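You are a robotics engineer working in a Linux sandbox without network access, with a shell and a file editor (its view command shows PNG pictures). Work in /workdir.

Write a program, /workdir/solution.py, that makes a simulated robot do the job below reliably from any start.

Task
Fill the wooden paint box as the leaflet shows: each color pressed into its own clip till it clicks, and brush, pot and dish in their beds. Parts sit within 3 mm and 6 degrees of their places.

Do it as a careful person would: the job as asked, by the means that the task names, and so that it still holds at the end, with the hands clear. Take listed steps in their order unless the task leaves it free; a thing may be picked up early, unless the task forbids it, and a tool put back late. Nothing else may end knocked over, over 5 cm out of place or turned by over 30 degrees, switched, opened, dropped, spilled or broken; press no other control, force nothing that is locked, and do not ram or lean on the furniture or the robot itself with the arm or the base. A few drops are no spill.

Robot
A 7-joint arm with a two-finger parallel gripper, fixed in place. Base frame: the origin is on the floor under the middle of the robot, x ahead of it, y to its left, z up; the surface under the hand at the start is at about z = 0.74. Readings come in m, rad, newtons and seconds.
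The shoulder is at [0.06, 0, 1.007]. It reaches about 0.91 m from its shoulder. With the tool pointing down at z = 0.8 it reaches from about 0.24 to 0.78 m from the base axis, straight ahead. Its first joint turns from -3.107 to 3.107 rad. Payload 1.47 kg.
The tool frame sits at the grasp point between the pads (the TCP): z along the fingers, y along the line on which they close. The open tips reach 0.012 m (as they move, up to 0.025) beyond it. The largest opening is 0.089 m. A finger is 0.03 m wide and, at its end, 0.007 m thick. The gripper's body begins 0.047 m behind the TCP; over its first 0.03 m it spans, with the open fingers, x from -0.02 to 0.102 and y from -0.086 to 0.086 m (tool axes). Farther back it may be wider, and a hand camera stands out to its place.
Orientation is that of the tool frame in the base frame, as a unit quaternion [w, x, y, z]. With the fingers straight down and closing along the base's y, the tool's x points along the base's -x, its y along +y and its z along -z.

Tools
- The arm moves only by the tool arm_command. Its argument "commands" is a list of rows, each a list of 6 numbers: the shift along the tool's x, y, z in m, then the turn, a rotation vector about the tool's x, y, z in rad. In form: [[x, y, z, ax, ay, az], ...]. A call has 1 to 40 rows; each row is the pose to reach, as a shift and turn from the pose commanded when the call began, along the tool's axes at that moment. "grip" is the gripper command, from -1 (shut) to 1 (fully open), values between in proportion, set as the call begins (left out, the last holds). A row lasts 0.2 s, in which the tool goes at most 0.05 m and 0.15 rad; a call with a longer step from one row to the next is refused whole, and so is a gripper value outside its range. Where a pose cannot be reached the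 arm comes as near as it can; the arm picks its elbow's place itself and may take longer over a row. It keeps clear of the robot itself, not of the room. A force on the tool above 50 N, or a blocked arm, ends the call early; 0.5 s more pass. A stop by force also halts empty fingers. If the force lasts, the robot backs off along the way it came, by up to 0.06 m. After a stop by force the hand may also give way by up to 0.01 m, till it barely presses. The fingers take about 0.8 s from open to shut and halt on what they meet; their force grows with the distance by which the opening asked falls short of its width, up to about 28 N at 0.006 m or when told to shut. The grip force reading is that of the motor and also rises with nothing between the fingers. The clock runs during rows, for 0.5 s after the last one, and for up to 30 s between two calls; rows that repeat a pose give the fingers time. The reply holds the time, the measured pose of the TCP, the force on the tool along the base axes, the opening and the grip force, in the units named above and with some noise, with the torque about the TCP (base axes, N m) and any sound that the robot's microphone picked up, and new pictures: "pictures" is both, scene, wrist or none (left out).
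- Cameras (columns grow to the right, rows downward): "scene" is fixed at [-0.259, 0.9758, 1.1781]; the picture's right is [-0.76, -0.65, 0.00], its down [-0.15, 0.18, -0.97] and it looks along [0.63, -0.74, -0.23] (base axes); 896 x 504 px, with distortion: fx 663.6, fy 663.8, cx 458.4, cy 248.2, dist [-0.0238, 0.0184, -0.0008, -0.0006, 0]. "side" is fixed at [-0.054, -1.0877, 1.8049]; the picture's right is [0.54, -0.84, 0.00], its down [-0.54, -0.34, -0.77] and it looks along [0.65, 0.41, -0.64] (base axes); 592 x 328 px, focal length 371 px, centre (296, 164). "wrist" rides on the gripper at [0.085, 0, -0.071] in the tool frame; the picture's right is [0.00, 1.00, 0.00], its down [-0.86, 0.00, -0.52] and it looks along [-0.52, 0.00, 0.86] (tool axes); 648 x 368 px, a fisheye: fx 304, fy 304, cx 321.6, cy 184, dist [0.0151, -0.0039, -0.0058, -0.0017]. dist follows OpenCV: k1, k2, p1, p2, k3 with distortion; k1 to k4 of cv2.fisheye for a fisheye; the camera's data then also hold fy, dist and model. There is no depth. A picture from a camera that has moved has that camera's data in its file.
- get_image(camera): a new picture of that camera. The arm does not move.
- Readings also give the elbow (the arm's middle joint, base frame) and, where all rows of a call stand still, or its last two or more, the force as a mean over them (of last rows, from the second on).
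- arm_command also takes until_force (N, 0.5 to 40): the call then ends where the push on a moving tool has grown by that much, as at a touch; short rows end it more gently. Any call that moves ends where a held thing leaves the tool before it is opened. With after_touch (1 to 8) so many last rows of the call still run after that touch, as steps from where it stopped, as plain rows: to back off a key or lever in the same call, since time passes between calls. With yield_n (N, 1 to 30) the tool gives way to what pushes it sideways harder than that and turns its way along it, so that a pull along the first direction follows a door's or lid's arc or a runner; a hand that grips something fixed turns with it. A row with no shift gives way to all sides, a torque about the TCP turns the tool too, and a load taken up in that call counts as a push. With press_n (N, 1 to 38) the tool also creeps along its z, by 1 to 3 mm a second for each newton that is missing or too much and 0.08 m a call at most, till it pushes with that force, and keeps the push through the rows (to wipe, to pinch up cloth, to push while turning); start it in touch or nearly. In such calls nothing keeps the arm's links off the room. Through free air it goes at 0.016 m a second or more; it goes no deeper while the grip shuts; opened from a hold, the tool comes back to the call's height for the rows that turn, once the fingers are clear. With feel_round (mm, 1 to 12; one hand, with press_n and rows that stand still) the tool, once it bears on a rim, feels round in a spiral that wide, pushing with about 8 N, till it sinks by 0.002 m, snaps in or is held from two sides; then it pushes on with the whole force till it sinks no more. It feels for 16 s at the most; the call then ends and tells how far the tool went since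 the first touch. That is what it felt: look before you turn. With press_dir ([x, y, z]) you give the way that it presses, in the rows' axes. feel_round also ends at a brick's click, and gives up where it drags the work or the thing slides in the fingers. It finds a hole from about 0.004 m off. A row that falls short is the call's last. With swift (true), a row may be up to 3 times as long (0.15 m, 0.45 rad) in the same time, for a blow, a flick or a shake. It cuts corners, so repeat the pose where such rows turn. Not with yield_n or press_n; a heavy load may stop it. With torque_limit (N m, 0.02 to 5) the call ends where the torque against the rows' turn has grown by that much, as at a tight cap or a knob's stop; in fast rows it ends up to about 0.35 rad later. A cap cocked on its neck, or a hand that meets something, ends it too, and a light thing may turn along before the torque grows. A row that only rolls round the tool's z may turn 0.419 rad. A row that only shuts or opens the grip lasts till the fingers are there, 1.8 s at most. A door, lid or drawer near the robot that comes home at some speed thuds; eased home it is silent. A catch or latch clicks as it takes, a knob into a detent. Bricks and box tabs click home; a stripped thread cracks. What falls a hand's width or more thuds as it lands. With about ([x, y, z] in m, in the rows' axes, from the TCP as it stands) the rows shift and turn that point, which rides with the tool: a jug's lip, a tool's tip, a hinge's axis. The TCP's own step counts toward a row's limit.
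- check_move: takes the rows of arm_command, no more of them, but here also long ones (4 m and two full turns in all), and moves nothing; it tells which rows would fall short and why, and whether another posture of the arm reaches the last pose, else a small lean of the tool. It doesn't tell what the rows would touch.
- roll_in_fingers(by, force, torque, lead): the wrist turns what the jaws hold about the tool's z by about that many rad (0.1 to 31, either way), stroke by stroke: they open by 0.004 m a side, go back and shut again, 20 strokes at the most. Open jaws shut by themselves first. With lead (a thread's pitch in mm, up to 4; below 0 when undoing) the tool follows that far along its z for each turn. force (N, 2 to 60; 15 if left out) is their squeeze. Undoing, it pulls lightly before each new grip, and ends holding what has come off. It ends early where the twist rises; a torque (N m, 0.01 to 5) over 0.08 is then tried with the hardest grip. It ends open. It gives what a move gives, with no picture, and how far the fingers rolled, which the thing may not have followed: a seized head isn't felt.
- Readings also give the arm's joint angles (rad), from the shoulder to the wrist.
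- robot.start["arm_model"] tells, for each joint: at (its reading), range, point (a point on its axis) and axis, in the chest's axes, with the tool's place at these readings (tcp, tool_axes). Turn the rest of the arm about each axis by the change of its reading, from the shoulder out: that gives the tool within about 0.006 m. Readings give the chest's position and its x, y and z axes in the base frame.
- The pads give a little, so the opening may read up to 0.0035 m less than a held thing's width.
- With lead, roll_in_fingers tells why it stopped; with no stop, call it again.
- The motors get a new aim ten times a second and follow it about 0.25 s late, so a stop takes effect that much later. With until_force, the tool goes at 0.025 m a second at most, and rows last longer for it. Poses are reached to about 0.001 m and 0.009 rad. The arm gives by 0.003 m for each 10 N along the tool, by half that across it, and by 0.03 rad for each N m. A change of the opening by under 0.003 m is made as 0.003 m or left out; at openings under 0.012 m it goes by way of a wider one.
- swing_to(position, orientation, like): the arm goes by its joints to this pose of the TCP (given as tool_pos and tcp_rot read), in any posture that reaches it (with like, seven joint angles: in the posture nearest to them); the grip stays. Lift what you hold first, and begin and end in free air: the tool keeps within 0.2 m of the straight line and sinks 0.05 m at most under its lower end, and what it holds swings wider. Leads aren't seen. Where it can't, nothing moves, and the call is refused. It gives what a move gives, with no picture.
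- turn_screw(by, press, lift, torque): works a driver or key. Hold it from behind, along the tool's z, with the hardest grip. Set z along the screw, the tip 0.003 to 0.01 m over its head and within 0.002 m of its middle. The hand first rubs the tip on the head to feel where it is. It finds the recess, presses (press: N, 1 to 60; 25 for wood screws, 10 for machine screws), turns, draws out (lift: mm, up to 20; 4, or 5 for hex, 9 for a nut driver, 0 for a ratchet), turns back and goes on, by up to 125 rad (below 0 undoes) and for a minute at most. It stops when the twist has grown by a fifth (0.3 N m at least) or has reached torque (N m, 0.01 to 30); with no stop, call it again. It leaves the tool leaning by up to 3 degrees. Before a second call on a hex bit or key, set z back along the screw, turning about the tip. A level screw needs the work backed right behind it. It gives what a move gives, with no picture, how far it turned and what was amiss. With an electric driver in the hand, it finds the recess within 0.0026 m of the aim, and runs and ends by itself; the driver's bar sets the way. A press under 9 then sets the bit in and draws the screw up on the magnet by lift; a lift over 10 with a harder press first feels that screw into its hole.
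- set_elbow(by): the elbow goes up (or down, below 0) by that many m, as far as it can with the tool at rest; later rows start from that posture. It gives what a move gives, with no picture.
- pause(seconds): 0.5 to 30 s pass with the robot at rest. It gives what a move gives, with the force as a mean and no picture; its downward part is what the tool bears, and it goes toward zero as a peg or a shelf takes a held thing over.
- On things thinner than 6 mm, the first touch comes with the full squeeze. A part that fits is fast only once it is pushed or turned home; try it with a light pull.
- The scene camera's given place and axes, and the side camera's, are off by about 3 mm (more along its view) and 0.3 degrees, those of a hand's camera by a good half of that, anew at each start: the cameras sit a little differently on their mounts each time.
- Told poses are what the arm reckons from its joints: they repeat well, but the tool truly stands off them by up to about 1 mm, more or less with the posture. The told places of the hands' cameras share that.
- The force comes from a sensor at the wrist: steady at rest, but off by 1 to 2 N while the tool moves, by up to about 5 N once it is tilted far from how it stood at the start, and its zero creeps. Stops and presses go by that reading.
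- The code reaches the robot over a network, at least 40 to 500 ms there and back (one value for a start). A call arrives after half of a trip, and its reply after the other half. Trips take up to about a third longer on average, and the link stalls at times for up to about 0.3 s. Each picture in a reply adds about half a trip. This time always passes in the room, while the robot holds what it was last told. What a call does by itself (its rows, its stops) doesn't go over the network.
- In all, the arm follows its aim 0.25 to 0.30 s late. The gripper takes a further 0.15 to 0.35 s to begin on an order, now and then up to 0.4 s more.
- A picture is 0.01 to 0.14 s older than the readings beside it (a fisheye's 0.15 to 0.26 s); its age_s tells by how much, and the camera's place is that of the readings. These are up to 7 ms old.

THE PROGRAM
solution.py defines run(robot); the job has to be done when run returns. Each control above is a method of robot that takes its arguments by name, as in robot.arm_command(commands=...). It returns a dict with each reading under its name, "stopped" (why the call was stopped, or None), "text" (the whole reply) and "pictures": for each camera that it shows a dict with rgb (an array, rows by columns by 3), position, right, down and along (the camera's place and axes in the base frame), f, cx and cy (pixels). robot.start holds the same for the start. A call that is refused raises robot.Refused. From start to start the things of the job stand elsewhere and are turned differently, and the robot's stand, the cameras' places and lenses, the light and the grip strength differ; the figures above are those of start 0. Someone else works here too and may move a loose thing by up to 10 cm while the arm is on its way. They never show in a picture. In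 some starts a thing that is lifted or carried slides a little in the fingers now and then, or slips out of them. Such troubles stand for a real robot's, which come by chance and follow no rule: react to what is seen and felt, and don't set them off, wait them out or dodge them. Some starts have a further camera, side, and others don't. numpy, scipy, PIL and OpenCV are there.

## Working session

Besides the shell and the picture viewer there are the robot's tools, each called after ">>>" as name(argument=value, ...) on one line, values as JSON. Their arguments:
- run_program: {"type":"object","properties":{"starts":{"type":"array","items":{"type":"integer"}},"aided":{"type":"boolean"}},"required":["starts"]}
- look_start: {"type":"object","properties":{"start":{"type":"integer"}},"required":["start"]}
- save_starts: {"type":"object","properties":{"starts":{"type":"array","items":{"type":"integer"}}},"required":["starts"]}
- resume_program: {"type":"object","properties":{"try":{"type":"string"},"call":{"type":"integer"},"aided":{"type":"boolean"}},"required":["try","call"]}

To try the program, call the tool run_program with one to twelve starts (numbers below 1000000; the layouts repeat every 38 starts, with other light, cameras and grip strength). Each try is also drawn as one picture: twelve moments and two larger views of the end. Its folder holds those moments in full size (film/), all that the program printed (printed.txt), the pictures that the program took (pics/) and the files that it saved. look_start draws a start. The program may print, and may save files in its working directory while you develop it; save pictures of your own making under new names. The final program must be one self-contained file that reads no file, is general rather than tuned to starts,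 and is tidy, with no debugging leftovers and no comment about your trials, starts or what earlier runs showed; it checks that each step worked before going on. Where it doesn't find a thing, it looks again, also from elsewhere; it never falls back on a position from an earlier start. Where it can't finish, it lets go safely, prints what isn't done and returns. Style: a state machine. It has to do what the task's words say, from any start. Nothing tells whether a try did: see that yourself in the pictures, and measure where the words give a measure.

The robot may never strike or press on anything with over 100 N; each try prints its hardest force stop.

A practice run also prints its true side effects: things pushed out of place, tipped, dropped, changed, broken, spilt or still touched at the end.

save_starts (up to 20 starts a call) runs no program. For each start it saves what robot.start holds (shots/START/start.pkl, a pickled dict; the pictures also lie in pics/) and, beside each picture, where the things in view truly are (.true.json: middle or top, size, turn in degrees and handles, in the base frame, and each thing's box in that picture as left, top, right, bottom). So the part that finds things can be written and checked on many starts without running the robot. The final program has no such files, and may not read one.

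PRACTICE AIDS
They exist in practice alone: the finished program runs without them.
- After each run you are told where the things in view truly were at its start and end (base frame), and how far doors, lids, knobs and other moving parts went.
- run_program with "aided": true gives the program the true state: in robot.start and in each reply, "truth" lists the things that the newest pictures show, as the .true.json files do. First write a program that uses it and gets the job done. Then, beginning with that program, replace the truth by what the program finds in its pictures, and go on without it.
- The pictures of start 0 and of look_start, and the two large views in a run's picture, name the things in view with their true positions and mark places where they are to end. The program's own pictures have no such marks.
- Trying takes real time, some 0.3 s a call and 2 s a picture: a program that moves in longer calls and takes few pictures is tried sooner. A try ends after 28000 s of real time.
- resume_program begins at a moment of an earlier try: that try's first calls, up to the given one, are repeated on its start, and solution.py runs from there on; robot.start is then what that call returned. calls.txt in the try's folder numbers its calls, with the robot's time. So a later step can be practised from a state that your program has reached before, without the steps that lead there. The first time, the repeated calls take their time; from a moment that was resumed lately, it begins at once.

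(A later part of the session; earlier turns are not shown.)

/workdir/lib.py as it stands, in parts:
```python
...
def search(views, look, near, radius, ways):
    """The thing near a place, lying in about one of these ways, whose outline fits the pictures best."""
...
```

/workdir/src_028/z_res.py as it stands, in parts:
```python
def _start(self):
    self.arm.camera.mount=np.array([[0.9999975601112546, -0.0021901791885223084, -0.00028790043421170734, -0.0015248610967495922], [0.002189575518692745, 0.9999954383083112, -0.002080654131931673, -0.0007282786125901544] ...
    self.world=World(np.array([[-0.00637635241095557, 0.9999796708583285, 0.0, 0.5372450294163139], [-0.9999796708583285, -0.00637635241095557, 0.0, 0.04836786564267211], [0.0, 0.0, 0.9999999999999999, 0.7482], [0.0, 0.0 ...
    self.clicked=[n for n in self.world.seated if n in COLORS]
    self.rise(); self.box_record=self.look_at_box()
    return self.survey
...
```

View /workdir/runs/030_start317868/film.png

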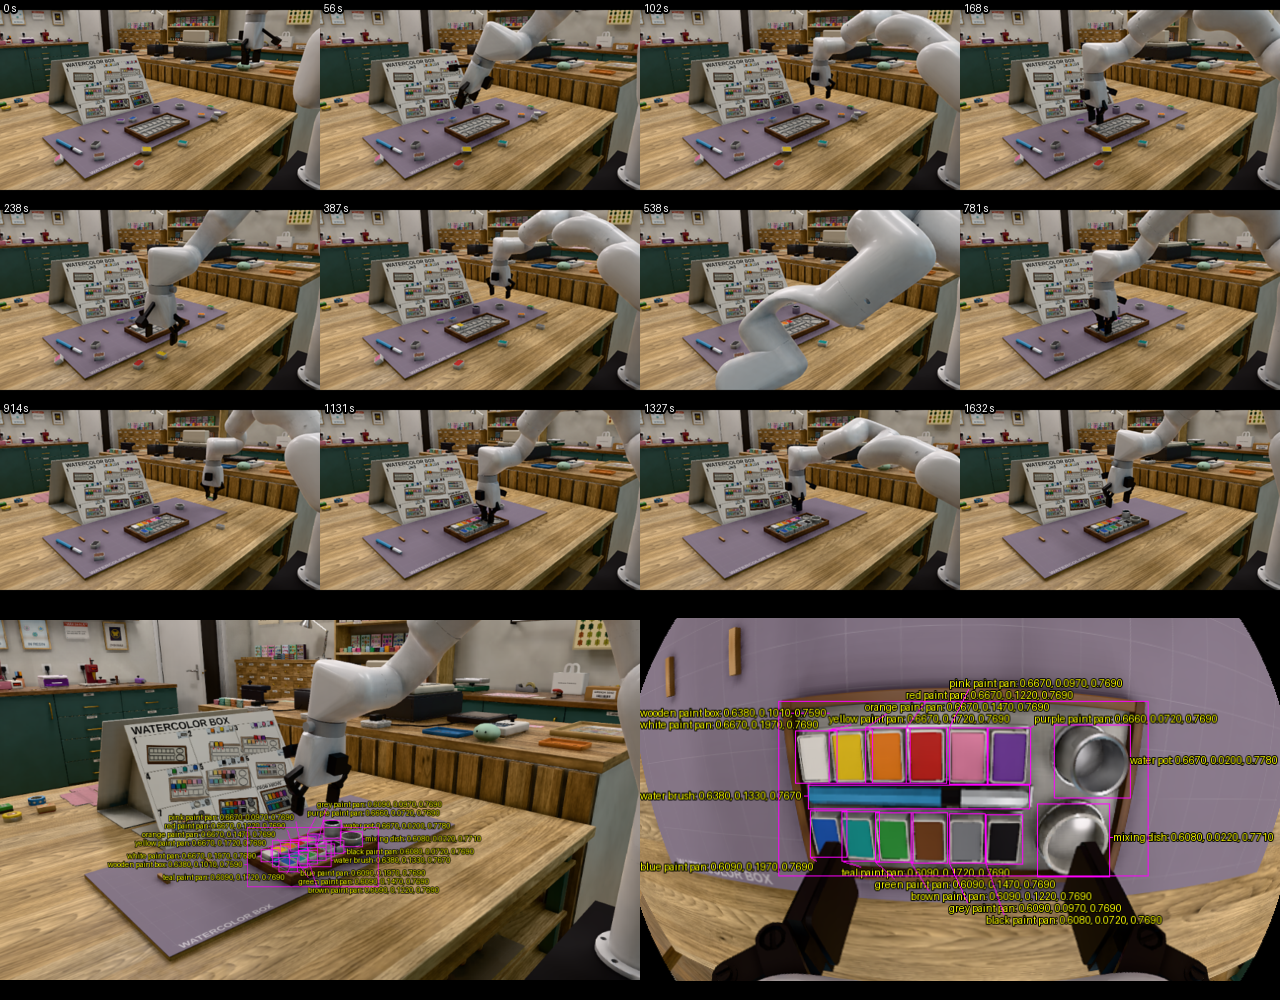

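```bash
cd /workdir; cat > chk030.py <<'E'
import numpy as np
# order: pot,dish,brush,white..purple,blue..black,box (x,y in mm), from the run's report
R={
883755:"567 -31 507 -31 535 80 564 145 565 120 565 95 565 70 565 45 565 20 506 144 507 119 507 94 507 69 507 44 507 19 536 48",
869317:"567 171 509 172 537 284 566 347 566 322 566 297 566 272 566 247 566 222 508 347 508 322 508 297 508 272 508 247 508 222 537 251",
524558:"568 21 508 21 538 131 568 197 567 172 567 147 567 122 567 97 567 72 510 197 509 172 509 147 509 122 509 97 509 72 538 101",
399734:"567 171 508 172 538 283 567 347 567 322 567 297 566 272 566 247 566 222 509 348 509 323 509 298 508 273 508 248 508 223 537 252",
629827:"565 -30 507 -31 534 81 562 146 563 121 563 96 563 71 564 46 564 21 504 145 505 120 505 95 505 70 506 45 506 20 535 50",
385390:"566 -331 508 -330 537 -219 567 -155 566 -180 566 -205 566 -230 566 -255 566 -280 509 -155 508 -180 508 -205 508 -230 508 -255 508 -280 537 -251",
497083:"618 71 559 71 588 184 618 247 618 222 617 197 617 172 617 147 617 122 560 247 560 222 559 197 559 172 559 147 559 122 588 151",
263954:"567 19 508 19 537 131 566 195 566 170 566 145 566 120 566 95 566 70 508 195 508 170 508 145 508 120 508 95 508 70 537 99",
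317868:"667 20 608 22 638 133 667 197 667 172 667 147 667 122 667 97 666 72 609 197 609 172 609 147 609 122 609 97 608 72 638 101",
129975:"568 -30 509 -29 537 83 567 147 567 122 567 97 567 72 567 47 567 22 509 147 509 122 509 97 509 72 509 47 509 22 538 51",
180082:"568 -30 509 -29 538 82 567 147 567 122 567 97 567 72 567 47 567 22 509 147 509 122 509 97 509 72 509 47 509 22 538 51",
466878:"618 21 558 21 589 133 617 197 617 172 617 147 617 122 617 97 617 72 559 197 559 172 559 147 559 122 559 97 559 72 588 101"}
P=np.array([(30,-80),(-29,-80),(0,31.5)]+[(29,96-25*i) for i in range(6)]+[(-29,96-25*i) for i in range(6)])
for s,t in R.items():
    v=np.array(t.split(),float).reshape(-1,2); d=np.linalg.norm(v[:-1]-v[-1]-P,axis=1)
    print(s,"pot %.1f dish %.1f brush %.1f pans<=%.1f"%(d[0],d[1],d[2],d[3:].max()))
E
python chk030.py; cat runs/030_start*/printed.txt | grep -c "slipped out"; cat runs/030_start*/printed.txt | grep -c "has slid"; cat runs/030_start*/printed.txt | grep -c "not go in"; cat runs/030_start*/printed.txt | grep -c "no longer"; grep -l "slipped\|slid" runs/030_start*/printed.txt | wc -l
```

```text
883755 pot 1.4 dish 1.0 brush 1.1 pans<=1.4
869317 pot 0.0 dish 1.4 brush 1.5 pans<=0.0
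524558 pot 0.0 dish 1.0 brush 1.5 pans<=1.0
399734 pot 1.0 dish 0.0 brush 1.1 pans<=1.4
629827 pot 0.0 dish 1.4 brush 1.1 pans<=2.2
385390 pot 1.0 dish 1.0 brush 0.5 pans<=1.0
497083 pot 0.0 dish 0.0 brush 1.5 pans<=1.0
263954 pot 0.0 dish 0.0 brush 0.5 pans<=0.0
317868 pot 1.4 dish 1.4 brush 0.5 pans<=1.0
129975 pot 1.0 dish 0.0 brush 1.1 pans<=0.0
180082 pot 1.0 dish 0.0 brush 0.5 pans<=0.0
466878 pot 0.0 dish 1.0 brush 1.1 pans<=0.0
5
7
1
3
5
```

```bash
cd /workdir; sed -n 1130,1520p solution.py
```

```text
        spin = swing(face, (0, np.sign(face[1]), 0))
    else:
        axis = held[:3, 0 if kind == "brush" else 2]
        spin = swing(axis, axis * (1, 0, 1))
        if kind == "brush":
            pivot = pivot + axis * (axis @ ((0, 0, tip_reach(0)) - pivot))
    return shifted(turned_about(held, pivot, spin), (0, -pivot[1], 0))


def pad_contact(thing, tools, closing, width):
    """For each tool pose, how deep inside the pads' borders the best-held point of a thing's flank lies."""
    half = HALF_SIZES[thing.kind]
    if thing.kind == "pan":
        reach = (half - 0.003) * (np.abs(closing @ thing.pose[:3, :3]) < 0.5)
    else:
        reach = (half - 0.003) * ((1, 0, 0) if thing.kind == "brush" else (0, 0, 1))
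    held = apply(np.linalg.inv(tools) @ thing.pose, np.unique(block_points(-reach, reach, 0.002), axis=0))
    return np.minimum(0.015 - np.abs(held[..., 0]), tip_reach(width) - held[..., 2]).max(axis=-1)


def grasp_choices(thing):
    """Grasps within the arm's reach whose fingers stay over the ground, each with its cost, the cheapest first."""
    is_brush, choices = thing.kind == "brush", []
    offsets = (0, 0.02, -0.02, 0.04, -0.04, 0.058, -0.058) if is_brush else (0, 0.005, -0.005, 0.01, -0.01)
    pitch, raised, offset = np.array(list(itertools.product(
        np.radians(np.arange(-60, 61, 10)), (0, -0.004, 0.002, 0.004, 0.006, 0.009), offsets))).T
    floor = thing.position[2] - height_of(thing.kind, thing.pose[:3, :3]) + 1.3 * LEAST_GAP
    for closing, width, cost in closing_lines(thing):
        square = thing.tilt < 0.14 and cost < 0.1
        along = turn(pitch[:, None] * closing) @ (-thing.pose[:3, 2] if square else unit(closing[2] * closing - UP))
        across = np.cross(closing, along)
        slide = offset[:, None] * (thing.pose[:3, 0] if is_brush else across) + PLAIN_ASIDE[thing.kind] * across
        places = thing.position + slide + (PLAIN_SINK[thing.kind] - raised - tip_reach(width))[:, None] * along
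        tools = make_pose(places, np.stack(np.broadcast_arrays(across, closing, along), axis=-1))
        dip = np.maximum(floor - apply(tools, fingertip_points(width + NARROW_PLAY))[..., 2].min(axis=-1), 0)
        tools = shifted(tools, dip[:, None] * along / along[:, 2:])
        contact = pad_contact(thing, tools, closing, width)
        plain = square & (pitch == 0) & (raised == 0) & (np.abs(offset) < (0.03 if is_brush else 0.001))
        costs = (cost + ~plain + np.abs(pitch) + 10 * np.abs(offset)
                 + 150 * np.maximum(0.006 - contact, 0) + 600 * np.maximum(FIRM_CONTACT - contact, 0))
        holds = (contact > (PINCH_CONTACT if is_brush else FIRM_CONTACT)) & ((dip == 0) | (raised == 0))
        for k in np.flatnonzero(reachable(tools) & holds):
            choices.append((costs[k], Grasp(tools[k], width, plain[k], contact[k] > FIRM_CONTACT)))
    return sorted(choices, key=lambda choice: choice[0])


def grasps(world, thing, choices, failed):
    """Yields the choices that keep clear of everything else, the best first. Those like a failed one come late."""
    waiting = []
    for cost, grasp in choices:
        while waiting and waiting[0][0] <= cost:
            yield waiting.pop(0)[1]
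        twist = lean_and_twist(grasp.tool)[1]
        cost += 0.03 * abs(twist + np.pi / 2) + 1.5 * sum(alike(grasp.tool, other) for other in failed)
        cost += passage_cost(world, thing, grasp) if abs(twist) < MAX_TWIST else np.inf
        if cost < np.inf:
            waiting = sorted(waiting + [(cost, grasp)], key=lambda pair: pair[0])
    yield from (grasp for _, grasp in waiting)


def alike(tool, other):
    return np.linalg.norm(tool[:3, 3] - other[:3, 3]) < 0.02 and np.abs(tool - other)[:3, :3].max() < 0.3


def passage_cost(world, thing, grasp):
    """What the narrowness of a grasp's way in costs, infinite where it is blocked. Fits the opening to the room."""
    others = world.obstacles(without=thing)
    way = [shifted(grasp.tool, share * grasp.retreat) for share in (0, 0.3, 0.6, 1)]
    if not reachable(way[-1]) or clearance(way[:1], fingertip_points(grasp.width), others)[0] < LEAST_GAP:
        return np.inf
    for play, cost in ((WIDE_PLAY, 0), (NARROW_PLAY, 0.4)):
        grasp.opening = grasp.width + play
        gap = min(clearance(way, fingertip_points(opening), others).min() for opening in (grasp.width, grasp.opening))
        blocks = others + [(thing.pose, HALF_SIZES[thing.kind])]
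        if gap > LEAST_GAP and clearance(way, hand_points(grasp.opening), blocks).min() > 0.006:
            return cost + 300 * max(0.0028 - gap, 0)
    return np.inf


def release_attitudes(thing, held, width, righting):
    """Tool attitudes over level ground from which a held thing settles upright, or on its side if it was upside down.

    Without righting, it settles on whichever face is lowest. Each attitude comes with the TCP's height at
    the first touch. The fingers close along the base's y.
    """
    load = apply(held, body_points(thing.kind))
    upward = held[:3, 0 if abs(held[1, 2]) > 0.5 else 2]
    upright = np.arctan2(upward[0], -upward[2])
    if thing.kind == "brush":
        pitches = [np.arctan(held[2, 0] / held[0, 0])]
    elif not righting:
        pitches = [wrap(4 * upright) / 4]
    elif abs(held[1, 2]) > 0.5:
        pitches = []
    else:
        shortfalls = (0, 0.26, 0.5) + (np.pi / 2, np.pi / 2 + 0.2) * int(thing.tilt > 2.0)
        pitches = [upright - np.sign(upright) * short for short in shortfalls]
    attitudes = []
    for pitch in pitches:
        axes = pointing_down(0) @ turn((0, pitch, 0))
        foot, tips, hand = (-(points @ axes[2]).min() for points in (load, fingertip_points(width), hand_points(width)))
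        if abs(pitch) < 1.15 and tips < foot + 0.003 and hand < foot - 0.012:
            attitudes.append((axes, max(foot, tips)))
    return attitudes


def free_places(world, thing):
    """Level places with room round them, the handiest first."""
    grid = overhead_grid(world.mat @ make_pose((0, -0.08, 0)), (0.44, 0.24), 0.02).reshape(-1, 3)
    size = HALF_SIZES[thing.kind].max()
    unknown = [(make_pose(doubt), np.full(3, 0.02)) for doubt in world.doubts]
    blocks = world.furniture() + world.parts(without=thing) + unknown
    room = np.min([block_distance(grid, *block) for block in blocks], axis=0) - size
    reach = np.linalg.norm((grid - SHOULDER)[:, :2], axis=1)
    even = world.on_mat(grid, size + 0.015) | ~world.on_mat(grid, -size - 0.025)
    costs = (np.linalg.norm(grid - thing.position, axis=1) + 8 * np.maximum(0.05 - room, 0)
             + 2 * np.maximum(np.abs(reach - 0.48) - 0.1, 0))
    grid[:, 2] = world.ground(grid)
    return [grid[k] for k in np.argsort(costs) if even[k] and room[k] > 0.012 and 0.3 < reach[k] < 0.66]


def plan_set_down(world, thing, held, width, tool, righting):
    """The tool pose at which a held thing, or a finger, touches a free place; or None.

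    What stays on its side is left facing across the arm, where the hand can best come at it.
    """
    load = apply(held, body_points(thing.kind))
    others = world.furniture() + world.parts(without=thing)
    for axes, height in release_attitudes(thing, held, width, righting):
        for place in free_places(world, thing)[:25]:
            goals = []
            for heading in np.radians(np.arange(0, 360, 20)):
                spun = turn(heading * UP) @ axes
                goal = make_pose(place + height * UP - (spun @ held[:3, 3]) * (1, 1, 0), spun)
                twist = lean_and_twist(goal)[1]
                if abs(twist) < MAX_TWIST - 0.4 and reachable(goal):
                    outward, top = level(azimuth(place)), spun @ held[:3, 2]
                    in_line = max(abs(top @ outward) - 0.6, 0) * (thing.kind != "brush")
                    cost = 0.2 * abs(twist - lean_and_twist(tool)[1]) - spun[:, 2] @ outward + 6 * in_line
                    goals.append((cost, goal))
            for _, goal in sorted(goals, key=lambda pair: pair[0])[:6]:
                points = (load, fingertip_points(width + 0.012), hand_points(width + 0.012))
                if min(clearance([goal], part, others)[0] for part in points) > 0.015:
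                    return goal
    return None


def plan_grasp(world, thing, failed):
    """A plain grasp, else one that lets the thing be set down nearer upright or at least in the open, else None."""
    def held_by(grasp):
        return squared_up(np.linalg.inv(grasp.tool) @ thing.pose, thing.kind)

    choices = grasp_choices(thing)
    for righting in (True, False):
        useful = ((cost, grasp) for cost, grasp in choices
                  if release_attitudes(thing, held_by(grasp), grasp.width, righting))
        for grasp in itertools.islice(grasps(world, thing, useful, failed), 100):
            if grasp.plain:
                return grasp
            if plan_set_down(world, thing, held_by(grasp), grasp.width, grasp.tool, righting) is not None:
                return grasp
    return None


# ---------------------------------------------------------------- the arm

class Arm:
    """Sends poses to the robot and keeps track of the commanded pose and the latest readings."""

    def __init__(self, robot):
        self.robot, self.camera, self.clicked = robot, Camera(), False
        self.read(robot.start)
        self.aim = self.tool

    def read(self, reply):
        w, x, y, z = reply["tcp_rot"]
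        self.reply, self.opening = reply, reply["finger_gap"]
        self.tool = make_pose(reply["tool_pos"], Rotation.from_quat([x, y, z, w]).as_matrix())
        self.force = np.array(reply.get("mean force", reply["contact_force"]))
        heard = " ".join(line for line in reply["text"].splitlines() if line.startswith("heard"))
        self.clicked |= "snap" in heard or "click" in heard

    def view(self):
        """The picture of the latest reply, or else a new one."""
        pictures = self.reply.get("pictures") or {}
        if "wrist" not in pictures:
            pictures = self.robot.get_image(camera="wrist")["pictures"]
        return View(pictures["wrist"], self.tool, self.opening, self.camera)

    def rows_to(self, poses):
        steps = np.linalg.inv(self.aim) @ np.array(poses)
        return np.hstack([steps[:, :3, 3], rotvec_of(steps[:, :3, :3])]).tolist()

    def send(self, poses, opening=None, picture=False, **options):
        """One call through these poses. Tells whether it ran to its end."""
        if opening is not None:
            options["grip"] = float(np.clip(2 * opening / FULL_OPENING - 1, -1, 1))
        if picture:
            options["pictures"] = "wrist"
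        self.read(self.robot.arm_command(commands=self.rows_to(poses), **options))
        self.aim = self.tool if self.reply["stopped"] else poses[-1]
        return not self.reply["stopped"]

    def is_at(self, goal):
        slip = np.linalg.inv(goal) @ self.tool
        return np.linalg.norm(slip[:3, 3]) < 0.004 and np.linalg.norm(rotvec_of(slip[:3, :3])) < 0.03

    def follow(self, poses, opening=None, picture=False):
        """Goes through free air, in as many calls as it takes, and lets the arm come to rest before a picture."""
        poses = list(poses)
        while poses:
            turns = np.linalg.norm(np.array(self.rows_to(poses[:35]))[:, 3:], axis=1)
            count = int(np.argmax(turns > 2.8)) or len(turns)
            part, poses = poses[:count], poses[count:]
            shoot = picture and not poses
            if not self.send(part + part[-1:] * (5 if shoot else 1), opening, shoot) or not self.is_at(part[-1]):
                self.aim = self.tool
                raise Setback(f"the arm did not get there ({self.reply['stopped'] or 'out of reach'})")
            opening = None

    def correct_to(self, goal):
        """Goes to a near goal from where the tool is measured to be, which makes up for the last move's error."""
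        self.aim = self.tool
        self.follow(line_between(self.aim, goal, 0.015))

    def feel(self, goal, step=0.004):
        """Goes straight toward the goal until it touches. Tells whether it touched."""
        start = self.aim[:3, 3]
        count = int(np.clip(np.ceil(np.linalg.norm(goal[:3, 3] - start) / step), 1, 40))
        poses = [make_pose(position, goal[:3, :3]) for position in np.linspace(start, goal[:3, 3], count + 1)[1:]]
        if self.send(poses, until_force=TOUCH_FORCE):
            return False
        if "force" not in self.reply["stopped"]:
            raise Setback(self.reply["stopped"])
        line = unit(goal[:3, 3] - start)
        self.aim = shifted(goal, line * (line @ (self.tool - goal)[:3, 3]))
        return True

    def push_down(self, force, idle):
        """Bears down with about this force and gives way sideways, so that the work is not dragged along."""
        load = self.force - idle
        step = load * (1, 1, 0) / SIDE_STIFFNESS - max(force - load[2], 1.0) / DOWN_STIFFNESS * UP
        return self.send([shifted(self.aim, step)] * 3)

    def feel_round(self):
        """Bears lightly on a rim and circles until the held thing sinks in."""
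        self.send([self.aim] * 3, press_n=8, feel_round=3)
        self.aim = self.tool

    def set_opening(self, opening):
        self.send([self.aim], opening)

    @property
    def contorted(self):
        """Whether the upper arm has rolled over or the wrist has bent through, which brings joints near their ends."""
        joints = self.reply["joint angles"]
        return abs(joints[2]) > 1.5 or joints[5] < 0

    def keep_elbow_up(self):
        """The elbow wanders sideways over many moves; this brings it back over the line from shoulder to wrist."""
        line = wrist_centre(self.tool) - SHOULDER
        if angle_between(np.cross(line, self.reply["elbow"] - SHOULDER), np.cross(line, UP)) > 0.6:
            self.read(self.robot.set_elbow(by=0.4))

    def swing_to(self, goal):
        """Goes by the joints into the plain elbow-up posture."""
        x, y, z, w = Rotation.from_matrix(goal[:3, :3]).as_quat().tolist()
        like = [azimuth(goal[:3, 3]), 0.0, 0.0, 2.0, 0.0, 1.3, -lean_and_twist(goal)[1]]
        self.read(self.robot.swing_to(position=goal[:3, 3].tolist(), orientation=[w, x, y, z],
                                      like=[float(angle) for angle in like]))
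        self.aim = goal if self.is_at(goal) else self.tool


# ---------------------------------------------------------------- the job, as a state machine

HOMES = [make_pose((0.48, aside, 1.05), turn(0.45 * level(-np.pi / 2)) @ pointing_down(0.1))
         for aside in (0.08, -0.15, 0.25)]
# The rows of the survey: their place across the mat, and the leans of the hand (degrees) to try for them.
SURVEY_ROWS = ((0.06, (25, 15, 35, 45)), (-0.11, (25, 15, 35, 5)), (-0.27, (15, 5, -5)))
CARRY_HEIGHT = 0.045
ON_RIM, BLOCKED = 0.0026, 0.0085
PRESS_FORCES = (7, 13, 19, 24, 29, 34, 38, 42, 45, 47)
MAX_SETBACKS, MAX_GRASPS, MAX_SURVEYS = 40, 14, 4


class Job:
    """Each state is a method that does one step, checks it, and returns the next state."""

    def __init__(self, robot):
        self.arm = Arm(robot)
        self.refused = robot.Refused
        self.world = None
        self.name = self.thing = None
        self.grasp = self.held = self.box_record = None
        self.last_seen = HOMES[0][:3, 3]
        self.failed_grasps, self.clicked = [], []
        self.counts = Counter()

    def run(self):
        state = self.find_the_box
        while state:
            try:
                state = state()
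            except (Setback, self.refused, ValueError) as trouble:
                print(f"{state.__name__}, {self.name or 'start'}: {trouble}")
                if state == self.finish:
                    break
                self.counts["setbacks"] += 1
                state = self.recover if self.counts["setbacks"] < MAX_SETBACKS else self.finish
        missing = [name for name in LEAFLET_ORDER if not self.world or name not in self.world.seated]
        print("Not done: " + ", ".join(missing) if missing else "The box is filled.")

    # ---- moving and looking

    @property
    def load(self):
        return None if self.held is None else apply(self.held, body_points(self.thing.kind))

    def go(self, goal, opening=None, picture=False):
        self.arm.keep_elbow_up()
        widest = max(self.arm.opening, opening or 0)
        self.arm.follow(self.world.route(self.arm.aim, goal, round(widest, 3), self.load), opening, picture)

    def look(self, target, heading, **options):
        """The view of a target from about this side, in a list; an empty one where the hand cannot go there."""
        tool = self.world.viewpoint(target, heading, **options)
        if tool is None:
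            return []
        self.go(tool, FULL_OPENING, picture=True)
        return [self.arm.view()]

    def look_closely(self, target):
        """Views from two opposite sides, so that the errors of the camera's mount cancel."""
        first = np.pi / 2 if lean_and_twist(self.arm.aim)[1] > 0 else -np.pi / 2
        return [view for side in (first, -first) for view in self.look(target, azimuth(target) + side)]

    def look_at_box(self):
        """Measures where the box stands, from straight above."""
        views = self.look(shifted(self.world.box, BOX_HEIGHT * UP)[:3, 3], heading_of(self.world.box[:3, 1]),
                          distance=0.17, leans=(10, 2, 20, 30))
        box = refine(views, self.world.box, OUTLINES["box"], FLAT, (8, 5, 3, 2)) if views else None
        if box is None or quality(views, box, OUTLINES["box"]) < 0.5:
            raise Setback("the box is not where it was")
        self.world.box = box
        return views[0], box

    def go_home(self):
        """Rises clear of the table, as far as the joints allow, and swings into the plain posture."""
        with contextlib.suppress(Setback):
            self.rise()
        with contextlib.suppress(Setback):
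            self.go(HOMES[0])
        self.arm.swing_to(HOMES[0])

    def box_from_home(self, mat_height):
        for home in HOMES:
            try:
                self.arm.swing_to(home)
            except self.refused:
                continue
            self.arm.follow([home], FULL_OPENING if self.held is None else None, picture=True)
            view = self.arm.view()
            box = find_box(view, mat_height)
            if box is not None:
                return view, box
        raise Setback("the box is not in sight")

    def identify(self, views, place):
        """The pan, dish or pot near a place. What has fallen over or tumbled is looked at from more sides."""
        thing = recognise(views, self.world, place) if views else None
        if thing is None and views and self.may_have_fallen_at(place):
            views = views + self.look(place, azimuth(place)) + self.look(place, azimuth(place) + 2.5)
            thing = search_tumbled(views, self.world, kind_of(self.name), place)
        if thing and thing.kind == "pan" and FALLEN < thing.tilt < np.pi - FALLEN:
            if thing.look != "pan" or thing.tint is None:
                facing = heading_of(thing.pose[:3, 2])
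                views = views + self.look(thing.position, facing) + self.look(thing.position, facing + np.pi)
                thing = paint_side(views, thing)
        return thing

    def measure(self, old):
        """Replaces a loose thing by what a close look finds in its place, and returns that."""
        world = self.world
        views = self.look_closely(old.position * (1, 1, 0) + (world.ground(old.position) + 0.008) * UP)
        world.loose.remove(old)
        self.last_seen = old.position
        if old.kind == "brush" and views:
            brush = search_brush(views, world, old.position, 0.012, heading_of(old.pose[:3, 0]))
            thing = confirmed(views, world, brush)
        else:
            thing = self.identify(views, old.position)
```

```bash
cd /workdir; sed -n 1520,1892p solution.py
```

```text
            thing = self.identify(views, old.position)
        world.loose += [thing] if thing else []
        return thing

    def brush_in_bed(self):
        """The brush, measured together with the box from both ends of its bed; or None where it does not lie there."""
        world, place = self.world, self.world.place_of("brush")
        middle, along = place[:3, 3], heading_of(place[:3, 0])
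        views = self.look(middle, along) + self.look(middle, along + np.pi)
        brush = confirmed(views, world, search_brush(views, world, middle, 0.012, along)) if views else None
        if brush is None:
            return None
        world.box = refine(views, world.box, OUTLINES["box"], FLAT, (8, 5, 3, 2))
        return brush if world.in_bed(brush) else None

    def may_have_fallen_at(self, place):
        """Whether the chosen thing is missing and this is a likely place for it. Each vain survey widens the circle."""
        if self.name in (None, "brush") or self.world.named(self.name):
            return False
        return np.linalg.norm(place - self.last_seen) < 0.15 * max(1, self.counts["surveys", self.name]) ** 2

    def fingertips_over(self, point):
        """The tool pose, lined up with the box, at which the shut fingertips touch this point."""
        return make_pose(point + tip_reach(0) * UP, pointing_down(heading_of(self.world.box[:3, 0])))

    def let_go(self, retreat):
        arm = self.arm
        arm.set_opening(arm.opening + WIDE_PLAY)
        self.held = None
        way = line_between(arm.aim, shifted(arm.aim, retreat), 0.01)
        if not arm.send(way + way[-1:]):
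            raise Setback("the hand did not come clear")
        arm.aim = way[-1] if arm.is_at(way[-1]) else arm.tool

    # ---- getting to know the table

    def find_the_box(self):
        view, box = self.box_from_home(ROUGH_TABLE_HEIGHT + MAT_THICKNESS)
        balance(view, box)
        self.world = World(box, box @ make_pose((0, MAT_FROM_BOX, 0)))
        floor = self.fingertips_over(self.world.place_of("dish")[:3, 3] - HALF_SIZES["dish"][2] * UP)
        self.go(shifted(floor, 0.04 * UP), 0.0)
        if not self.arm.feel(shifted(floor, -0.02 * UP), step=0.002):
            raise Setback("the floor of the box was not felt")
        box = shifted(box, (self.arm.tool - floor)[2, 3] * UP)
        self.world = World(box, box @ make_pose((0, MAT_FROM_BOX, 0)))
        self.arm.follow([shifted(self.arm.aim, 0.04 * UP)])
        views, along = [view], heading_of(box[:3, 0])
        for place, heading, distance in ((0.02, 0, 0.17), (0, np.pi / 2, 0.2), (0, 2.3, 0.15), (-0.02, np.pi, 0.17)):
            views += self.look(apply(box, np.array([[place, 0, 0.015]]))[0], along + heading, distance=distance)
        self.world.box = calibrate(views, box)
        self.box_record = self.look_at_box()
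        return self.survey

    def survey(self):
        """Looks over the whole work area; each further survey for the same thing looks from other places."""
        world, views = self.world, []
        again = self.counts["surveys", self.name]
        self.counts["surveys", self.name] += 1
        columns = np.array([-0.33, -0.11, 0.11, 0.33]) * (1 + 0.2 * again)
        for row, (depth, leans) in enumerate(SURVEY_ROWS):
            for column in columns[::-1] if row % 2 else columns:
                target = apply(world.mat, np.array([[column, depth, 0]]))[0]
                views += self.look(target, azimuth(target) + 0.5 * (again % 2), distance=0.26, leans=leans)
        mat = find_mat(views, world.mat_height)
        if quality(views, mat, OUTLINES["mat"]) > 0.4:
            world.mat = mat
        world.loose, world.doubts = [], []
        brush = None if "brush" in world.seated else find_brush(views, world)
        world.loose += [brush] if brush else []
        discover(views, world, spots(views, world, (0.55 + 0.05 * again, 0.285)), 0.0 if again else 0.03)
        world.doubts = changes(self.box_record, self.look_at_box(), world) + world.doubts
        return self.clarify

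    def clarify(self):
        """Takes a close look at every place where the survey saw something that it could not name."""
        world, puzzles = self.world, []
        while world.doubts:
            place = world.doubts.pop(int(np.argmin([np.linalg.norm(p - self.arm.tool[:3, 3]) for p in world.doubts])))
            shadow = 0.025 if world.in_box(place) else 0.008
            if any(block_distance(place, thing.pose, HALF_SIZES[thing.kind]) < shadow for thing in world.loose):
                continue
            views = self.look_closely(place)
            thing = self.identify(views, place)
            if thing is None and views and "brush" not in world.seated and not world.named("brush"):
                thing = find_brush(views, world)
            if thing:
                world.loose.append(thing)
            else:
                puzzles.append(place)
        world.doubts = puzzles
        return self.choose

    # ---- one thing after another

    def choose(self):
        self.name = next((name for name in LEAFLET_ORDER if name not in self.world.seated), None)
        if self.name is None:
            return self.check_all
        if self.arm.contorted:
            self.go_home()
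        self.thing = self.world.named(self.name)
        if self.thing:
            return self.inspect
        return self.survey if self.counts["surveys", self.name] < MAX_SURVEYS else self.finish

    def inspect(self):
        """Measures the chosen thing from close by, and makes sure that it is the right one."""
        world = self.world
        self.counts["grasps", self.name] += 1
        if self.counts["grasps", self.name] > MAX_GRASPS:
            return self.finish
        self.thing = self.measure(self.thing)
        if self.thing is None:
            print(f"inspect, {self.name}: it is no longer where it was")
            return self.survey
        self.counts["surveys", self.name] = 0
        if world.named(self.name) is not self.thing:
            return self.choose
        if self.name == "brush":
            in_place = world.in_bed(self.thing)
        else:
            in_place = np.linalg.norm(world.miss(self.name, self.thing)[:3, 3]) < 0.0025 and self.thing.tilt < 0.1
        if not in_place:
            return self.take
        world.loose.remove(self.thing)
        self.arm.clicked = self.name in self.clicked
        return {"pan": self.press, "brush": self.check_brush}.get(self.thing.kind, self.check_one)

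    def take(self):
        arm, thing = self.arm, self.thing
        self.grasp = grasp = plan_grasp(self.world, thing, self.failed_grasps)
        if grasp is None:
            return self.make_room
        wanted = self.world.named(self.name) is thing
        self.failed_grasps.append(grasp.tool)
        self.go(shifted(grasp.tool, grasp.retreat), grasp.opening, picture=True)
        view, outline = arm.view(), OUTLINES[thing.look]
        seen = refine([view], thing.pose, outline, FLAT)
        if quality([view], seen, outline) < 0.4 or np.linalg.norm((seen - thing.pose)[:3, 3]) > 0.004:
            self.failed_grasps.pop()
            return self.inspect
        if arm.feel(grasp.tool):
            if np.linalg.norm((arm.tool - grasp.tool)[:3, 3]) > 0.002:
                raise Setback("the fingers met something on the way down")
        elif not arm.is_at(grasp.tool):
            raise Setback("it is out of reach this way")
        if not grasp.firm:
            arm.feel(shifted(grasp.tool, -0.004 * unit(grasp.retreat)), step=0.001)
            arm.follow([shifted(arm.aim, -0.001 * unit(grasp.retreat))])
        arm.set_opening(0.0)
        if not grasp.width - 0.004 < arm.opening < grasp.width + (0.002 if grasp.plain else 0.012):
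            arm.set_opening(grasp.opening)
            raise Setback("the fingers did not close on it")
        self.held = squared_up(np.linalg.inv(arm.tool) @ thing.pose, thing.kind)
        self.world.loose.remove(thing)
        lowest = apply(arm.tool, self.load)[:, 2].min()
        rise = max(self.world.mat_height + CARRY_HEIGHT - lowest, 0.025)
        arm.follow(line_between(arm.aim, shifted(arm.aim, rise * UP), 0.015))
        self.failed_grasps.pop()
        return self.carry if grasp.plain and wanted else self.set_down

    def make_room(self):
        """Where the fingers cannot get at a thing, picks its nearest neighbour to be set aside."""
        def distance(other):
            return block_distance(self.thing.position, other.pose, HALF_SIZES[other.kind])

        for other in sorted(self.world.loose, key=distance):
            if other is not self.thing and distance(other) < 0.08 and plan_grasp(self.world, other, []):
                self.counts["grasps", self.name] += 1
                self.thing = self.measure(other)
                return self.take if self.thing and self.counts["grasps", self.name] < MAX_GRASPS else self.choose
        raise Setback("no room to take it")

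    def seat(self):
        """The tool pose at which the held thing lies in its place."""
        place = self.world.place_of(self.name)
        if self.thing.kind != "brush":
            place = place @ make_pose(axes=turn(heading_of(self.held[0, :3]) * -UP))
        return place @ np.linalg.inv(self.held)

    def carry(self):
        """Brings the thing over its place, and measures there how it sits in the hand and where the box stands."""
        self.go(shifted(self.seat(), (CARRY_HEIGHT - BOX_FLOOR) * UP), picture=True)
        view = self.arm.view()
        held = seen_in_hand(view, self.thing, self.held, self.arm.opening)
        if held is None:
            print(f"carry, {self.name}: it has slid in the fingers")
            return self.set_down
        box = line_up(view, self.world.box)
        if box is None:
            raise Setback("the box is not where it was")
        self.held, self.world.box = held, box
        return self.lay_brush if self.name == "brush" else self.insert

    def insert(self):
        """Lowers the thing into its clip or ring by touch, and feels round for the opening if it lands on the rim."""
        arm, seat = self.arm, self.seat()
        arm.clicked = False
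        arm.correct_to(shifted(seat, 0.02 * UP))
        for last_try in (False, False, True):
            arm.correct_to(shifted(seat, 0.0135 * UP))
            arm.correct_to(shifted(seat, 0.009 * UP))
            arm.aim = arm.tool
            arm.feel(shifted(seat, -0.002 * UP), step=0.002)
            miss = (arm.tool - seat)[:3, 3]
            if miss[2] < ON_RIM or np.linalg.norm(miss[:2]) < 0.0003 or last_try:
                break
            arm.follow([shifted(arm.aim, 0.012 * UP)])
        first_touch = miss[2]
        if ON_RIM < first_touch < BLOCKED:
            arm.feel_round()
            miss = (arm.tool - seat)[:3, 3]
            self.world.box = shifted(self.world.box, miss * (1, 1, 0))
        if miss[2] > max(ON_RIM, first_touch - 0.0025) and not arm.clicked:
            raise Setback("it does not go in")
        self.let_go(0.025 * UP)
        return self.press if self.thing.kind == "pan" else self.check_one

    def press(self):
        """Presses the pan with the shut fingertips, harder step by step, until the clip clicks."""
        arm, place = self.arm, self.world.place_of(self.name)
        top = self.fingertips_over(apply(place, np.array([[PLAIN_ASIDE["pan"], 0, HALF_SIZES["pan"][2]]]))[0])
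        if arm.tool[2, 3] > top[2, 3] + 0.04:
            self.go(shifted(top, 0.03 * UP), 0.0)
        arm.set_opening(0.0)
        arm.correct_to(shifted(top, 0.008 * UP))
        idle = arm.force
        if not arm.feel(shifted(top, -0.003 * UP), step=0.002) or (arm.tool - top)[2, 3] > 0.0035:
            raise Setback("it does not lie in its clip")
        for force in PRESS_FORCES:
            if not arm.push_down(force, idle) or arm.clicked:
                break
        arm.send([shifted(top, 0.01 * UP), shifted(top, 0.03 * UP)])
        if not arm.clicked:
            raise Setback("the clip did not click")
        self.clicked.append(self.name)
        return self.check_one

    def lay_brush(self):
        """The fingers do not fit between the pans, so they open just above them."""
        arm, seat = self.arm, self.seat()
        rise = self.world.mat_height + BOX_FLOOR + 2 * HALF_SIZES["pan"][2] + 0.001 + tip_reach(0.018) - seat[2, 3]
        arm.correct_to(shifted(seat, (rise + 0.011) * UP))
        arm.correct_to(shifted(seat, (rise + 0.005) * UP))
        arm.aim = arm.tool
        if arm.feel(shifted(seat, rise * UP), step=0.002) and (arm.tool - seat)[2, 3] > rise + 0.003:
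            raise Setback("its bed is blocked")
        self.let_go(0.025 * UP)
        return self.check_brush

    def check_brush(self):
        """Accepts the brush, or picks the correction that it needs."""
        world = self.world
        self.thing = self.brush_in_bed()
        if self.thing is None:
            raise Setback("it does not lie in its bed")
        miss = world.miss("brush", self.thing)[:3, 3]
        centred = abs(miss[1]) < BRUSH_FACET / 2
        if centred and abs(miss[0]) < 0.002 and np.linalg.norm(miss) < 0.0029:
            self.box_record = self.look_at_box()
            world.seated.append("brush")
            return self.choose
        self.counts["grasps", "brush"] += 1
        if self.counts["grasps", "brush"] > MAX_GRASPS:
            return self.finish
        return self.push_brush if centred or abs(miss[0]) > 0.0025 else self.roll_brush

    def push_brush(self):
        """Pushes the brush along its bed, by the end that stands out."""
        arm, place = self.arm, self.world.place_of("brush")
        miss = self.world.miss("brush", self.thing)[0, 3]
        outward = np.sign(miss) * place[:3, 0]
        end = self.fingertips_over(place[:3, 3] + (HALF_SIZES["brush"][0] + 0.015) * outward + 0.003 * UP)
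        start = shifted(end, (abs(miss) + 0.005) * outward)
        self.go(shifted(start, 0.03 * UP), 0.0)
        if arm.feel(start, step=0.002):
            raise Setback("no room behind it")
        arm.feel(end, step=0.001)
        arm.follow([shifted(arm.aim, 0.003 * outward), shifted(arm.aim, 0.003 * outward + 0.03 * UP)])
        return self.check_brush

    def roll_brush(self):
        """Rolls the eight-sided brush one facet toward the middle of its bed, under the shut fingertips.

        It rocks back unless the fingertips travel well over a facet's width.
        """
        arm, place = self.arm, self.world.place_of("brush")
        stroke = -1.4 * BRUSH_FACET * np.sign(self.world.miss("brush", self.thing)[1, 3]) * place[:3, 1]
        top = self.fingertips_over(place[:3, 3] - stroke / 2 + HALF_SIZES["brush"][2] * UP)
        self.go(shifted(top, 0.03 * UP), 0.0)
        arm.correct_to(shifted(top, 0.01 * UP))
        if not arm.feel(shifted(top, -0.003 * UP), step=0.002) or (arm.tool - top)[2, 3] > 0.0025:
            raise Setback("the fingertips did not come to rest on it")
        bearing = shifted(arm.aim, -TOUCH_FORCE / DOWN_STIFFNESS * UP)
        end = shifted(bearing, stroke)
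        arm.send([bearing] * 2 + line_between(bearing, end, 0.001) + [end] * 3)
        arm.follow(line_between(arm.aim, shifted(arm.aim, 0.03 * UP), 0.008))
        return self.check_brush

    def check_one(self):
        record = self.look_at_box()
        if not sits_right([record[0]], self.world, self.name):
            raise Setback("it does not sit in its place")
        self.box_record = record
        self.world.seated.append(self.name)
        return self.choose

    def set_down(self):
        """Stands the held thing upright on a free place, from where it can be taken afresh."""
        arm, thing = self.arm, self.thing
        thing.pose = arm.tool @ self.held
        goals = (plan_set_down(self.world, thing, self.held, self.grasp.width, arm.aim, righting)
                 for righting in (True, False))
        goal = next((goal for goal in goals if goal is not None), None)
        if goal is None:
            raise Setback("no free place to set it down")
        self.go(shifted(goal, CARRY_HEIGHT * UP))
        arm.follow([shifted(goal, 0.03 * UP), shifted(goal, 0.018 * UP)])
        arm.feel(shifted(goal, -0.004 * UP), step=0.002)
        thing.pose = arm.tool @ self.held
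        self.let_go(APPROACH * unit(UP - goal[:3, 2]))
        self.world.loose.append(thing)
        arm.follow([shifted(arm.aim, 0.02 * UP)])
        self.look_at_box()
        return self.inspect

    # ---- troubles, and the end

    def rise(self):
        """Backs straight out of whatever the hand is near, and up."""
        arm = self.arm
        arm.aim = arm.tool
        height = self.world.mat_height + 0.1 - arm.tool[2, 3] if self.world else 0
        if height > 0:
            back = shifted(arm.tool, min(height, 0.03) * unit(UP - arm.tool[:3, 2]))
            inward = -0.03 * level(azimuth(back[:3, 3])) * (np.hypot(*back[:2, 3]) > 0.7)
            clear = shifted(back, height * UP + inward)
            arm.follow(line_between(arm.tool, back, 0.015) + line_between(back, clear, 0.03))

    def recover(self):
        if self.held is not None and self.arm.opening < 0.6 * self.grasp.width:
            print(f"{self.name} slipped out of the fingers")
            self.held, self.last_seen = None, self.arm.tool[:3, 3]
        if self.box_record is None:
            self.rise()
            return self.find_the_box
        self.go_home()
        self.world.box = self.box_from_home(self.world.mat_height)[1]
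        return self.survey if self.held is None else self.set_down

    def check_all(self):
        """Looks at everything once more; what no longer sits in its place is done again."""
        world, brush = self.world, self.brush_in_bed()
        if brush is None or np.linalg.norm(world.miss("brush", brush)[:3, 3]) > 0.003:
            world.seated.remove("brush")
        views = [self.look_at_box()[0]]
        world.seated = [name for name in world.seated if name == "brush" or sits_right(views, world, name)]
        return self.finish if len(world.seated) == len(LEAFLET_ORDER) else self.choose

    def finish(self):
        if self.held is not None and self.arm.opening > 0.6 * self.grasp.width:
            self.arm.aim = self.arm.tool
            for _ in range(4):
                if self.arm.feel(shifted(self.arm.aim, -0.1 * UP)):
                    break
            self.let_go(0.02 * UP)
        self.rise()
        return None


def run(robot):
    Job(robot).run()
```

```bash
cd /workdir; python - <<'E'
import glob,re,random
runs=[(int(m.group(1)),int(m.group(2))) for m in (re.search(r'(\d+)_start(\d+)',p) for p in glob.glob('runs/*_start*')) if m]
used={s for _,s in runs}
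recent={s%38 for r,s in runs if r>=29}
left=[k for k in range(38) if k not in recent]
print(sorted(recent),left)
random.seed(77)
random.shuffle(left)
out=[]
for k in left[:12]:
    while True:
        s=random.randrange(100,26000)*38+k
        if s not in used: break
    out.append(s)
print(out)
E
df -h /workdir | tail -1
```

```text
[0, 2, 5, 6, 9, 10, 12, 15, 19, 21, 25, 26, 27, 28, 29, 32, 33, 36] [1, 3, 4, 7, 8, 11, 13, 14, 16, 17, 18, 20, 22, 23, 24, 30, 31, 34, 35, 37]
[622840, 218839, 241932, 635475, 487646, 231507, 416578, 404096, 149841, 112345, 689889, 973477]
/dev/vda        252G   15G   67G  18% /
```

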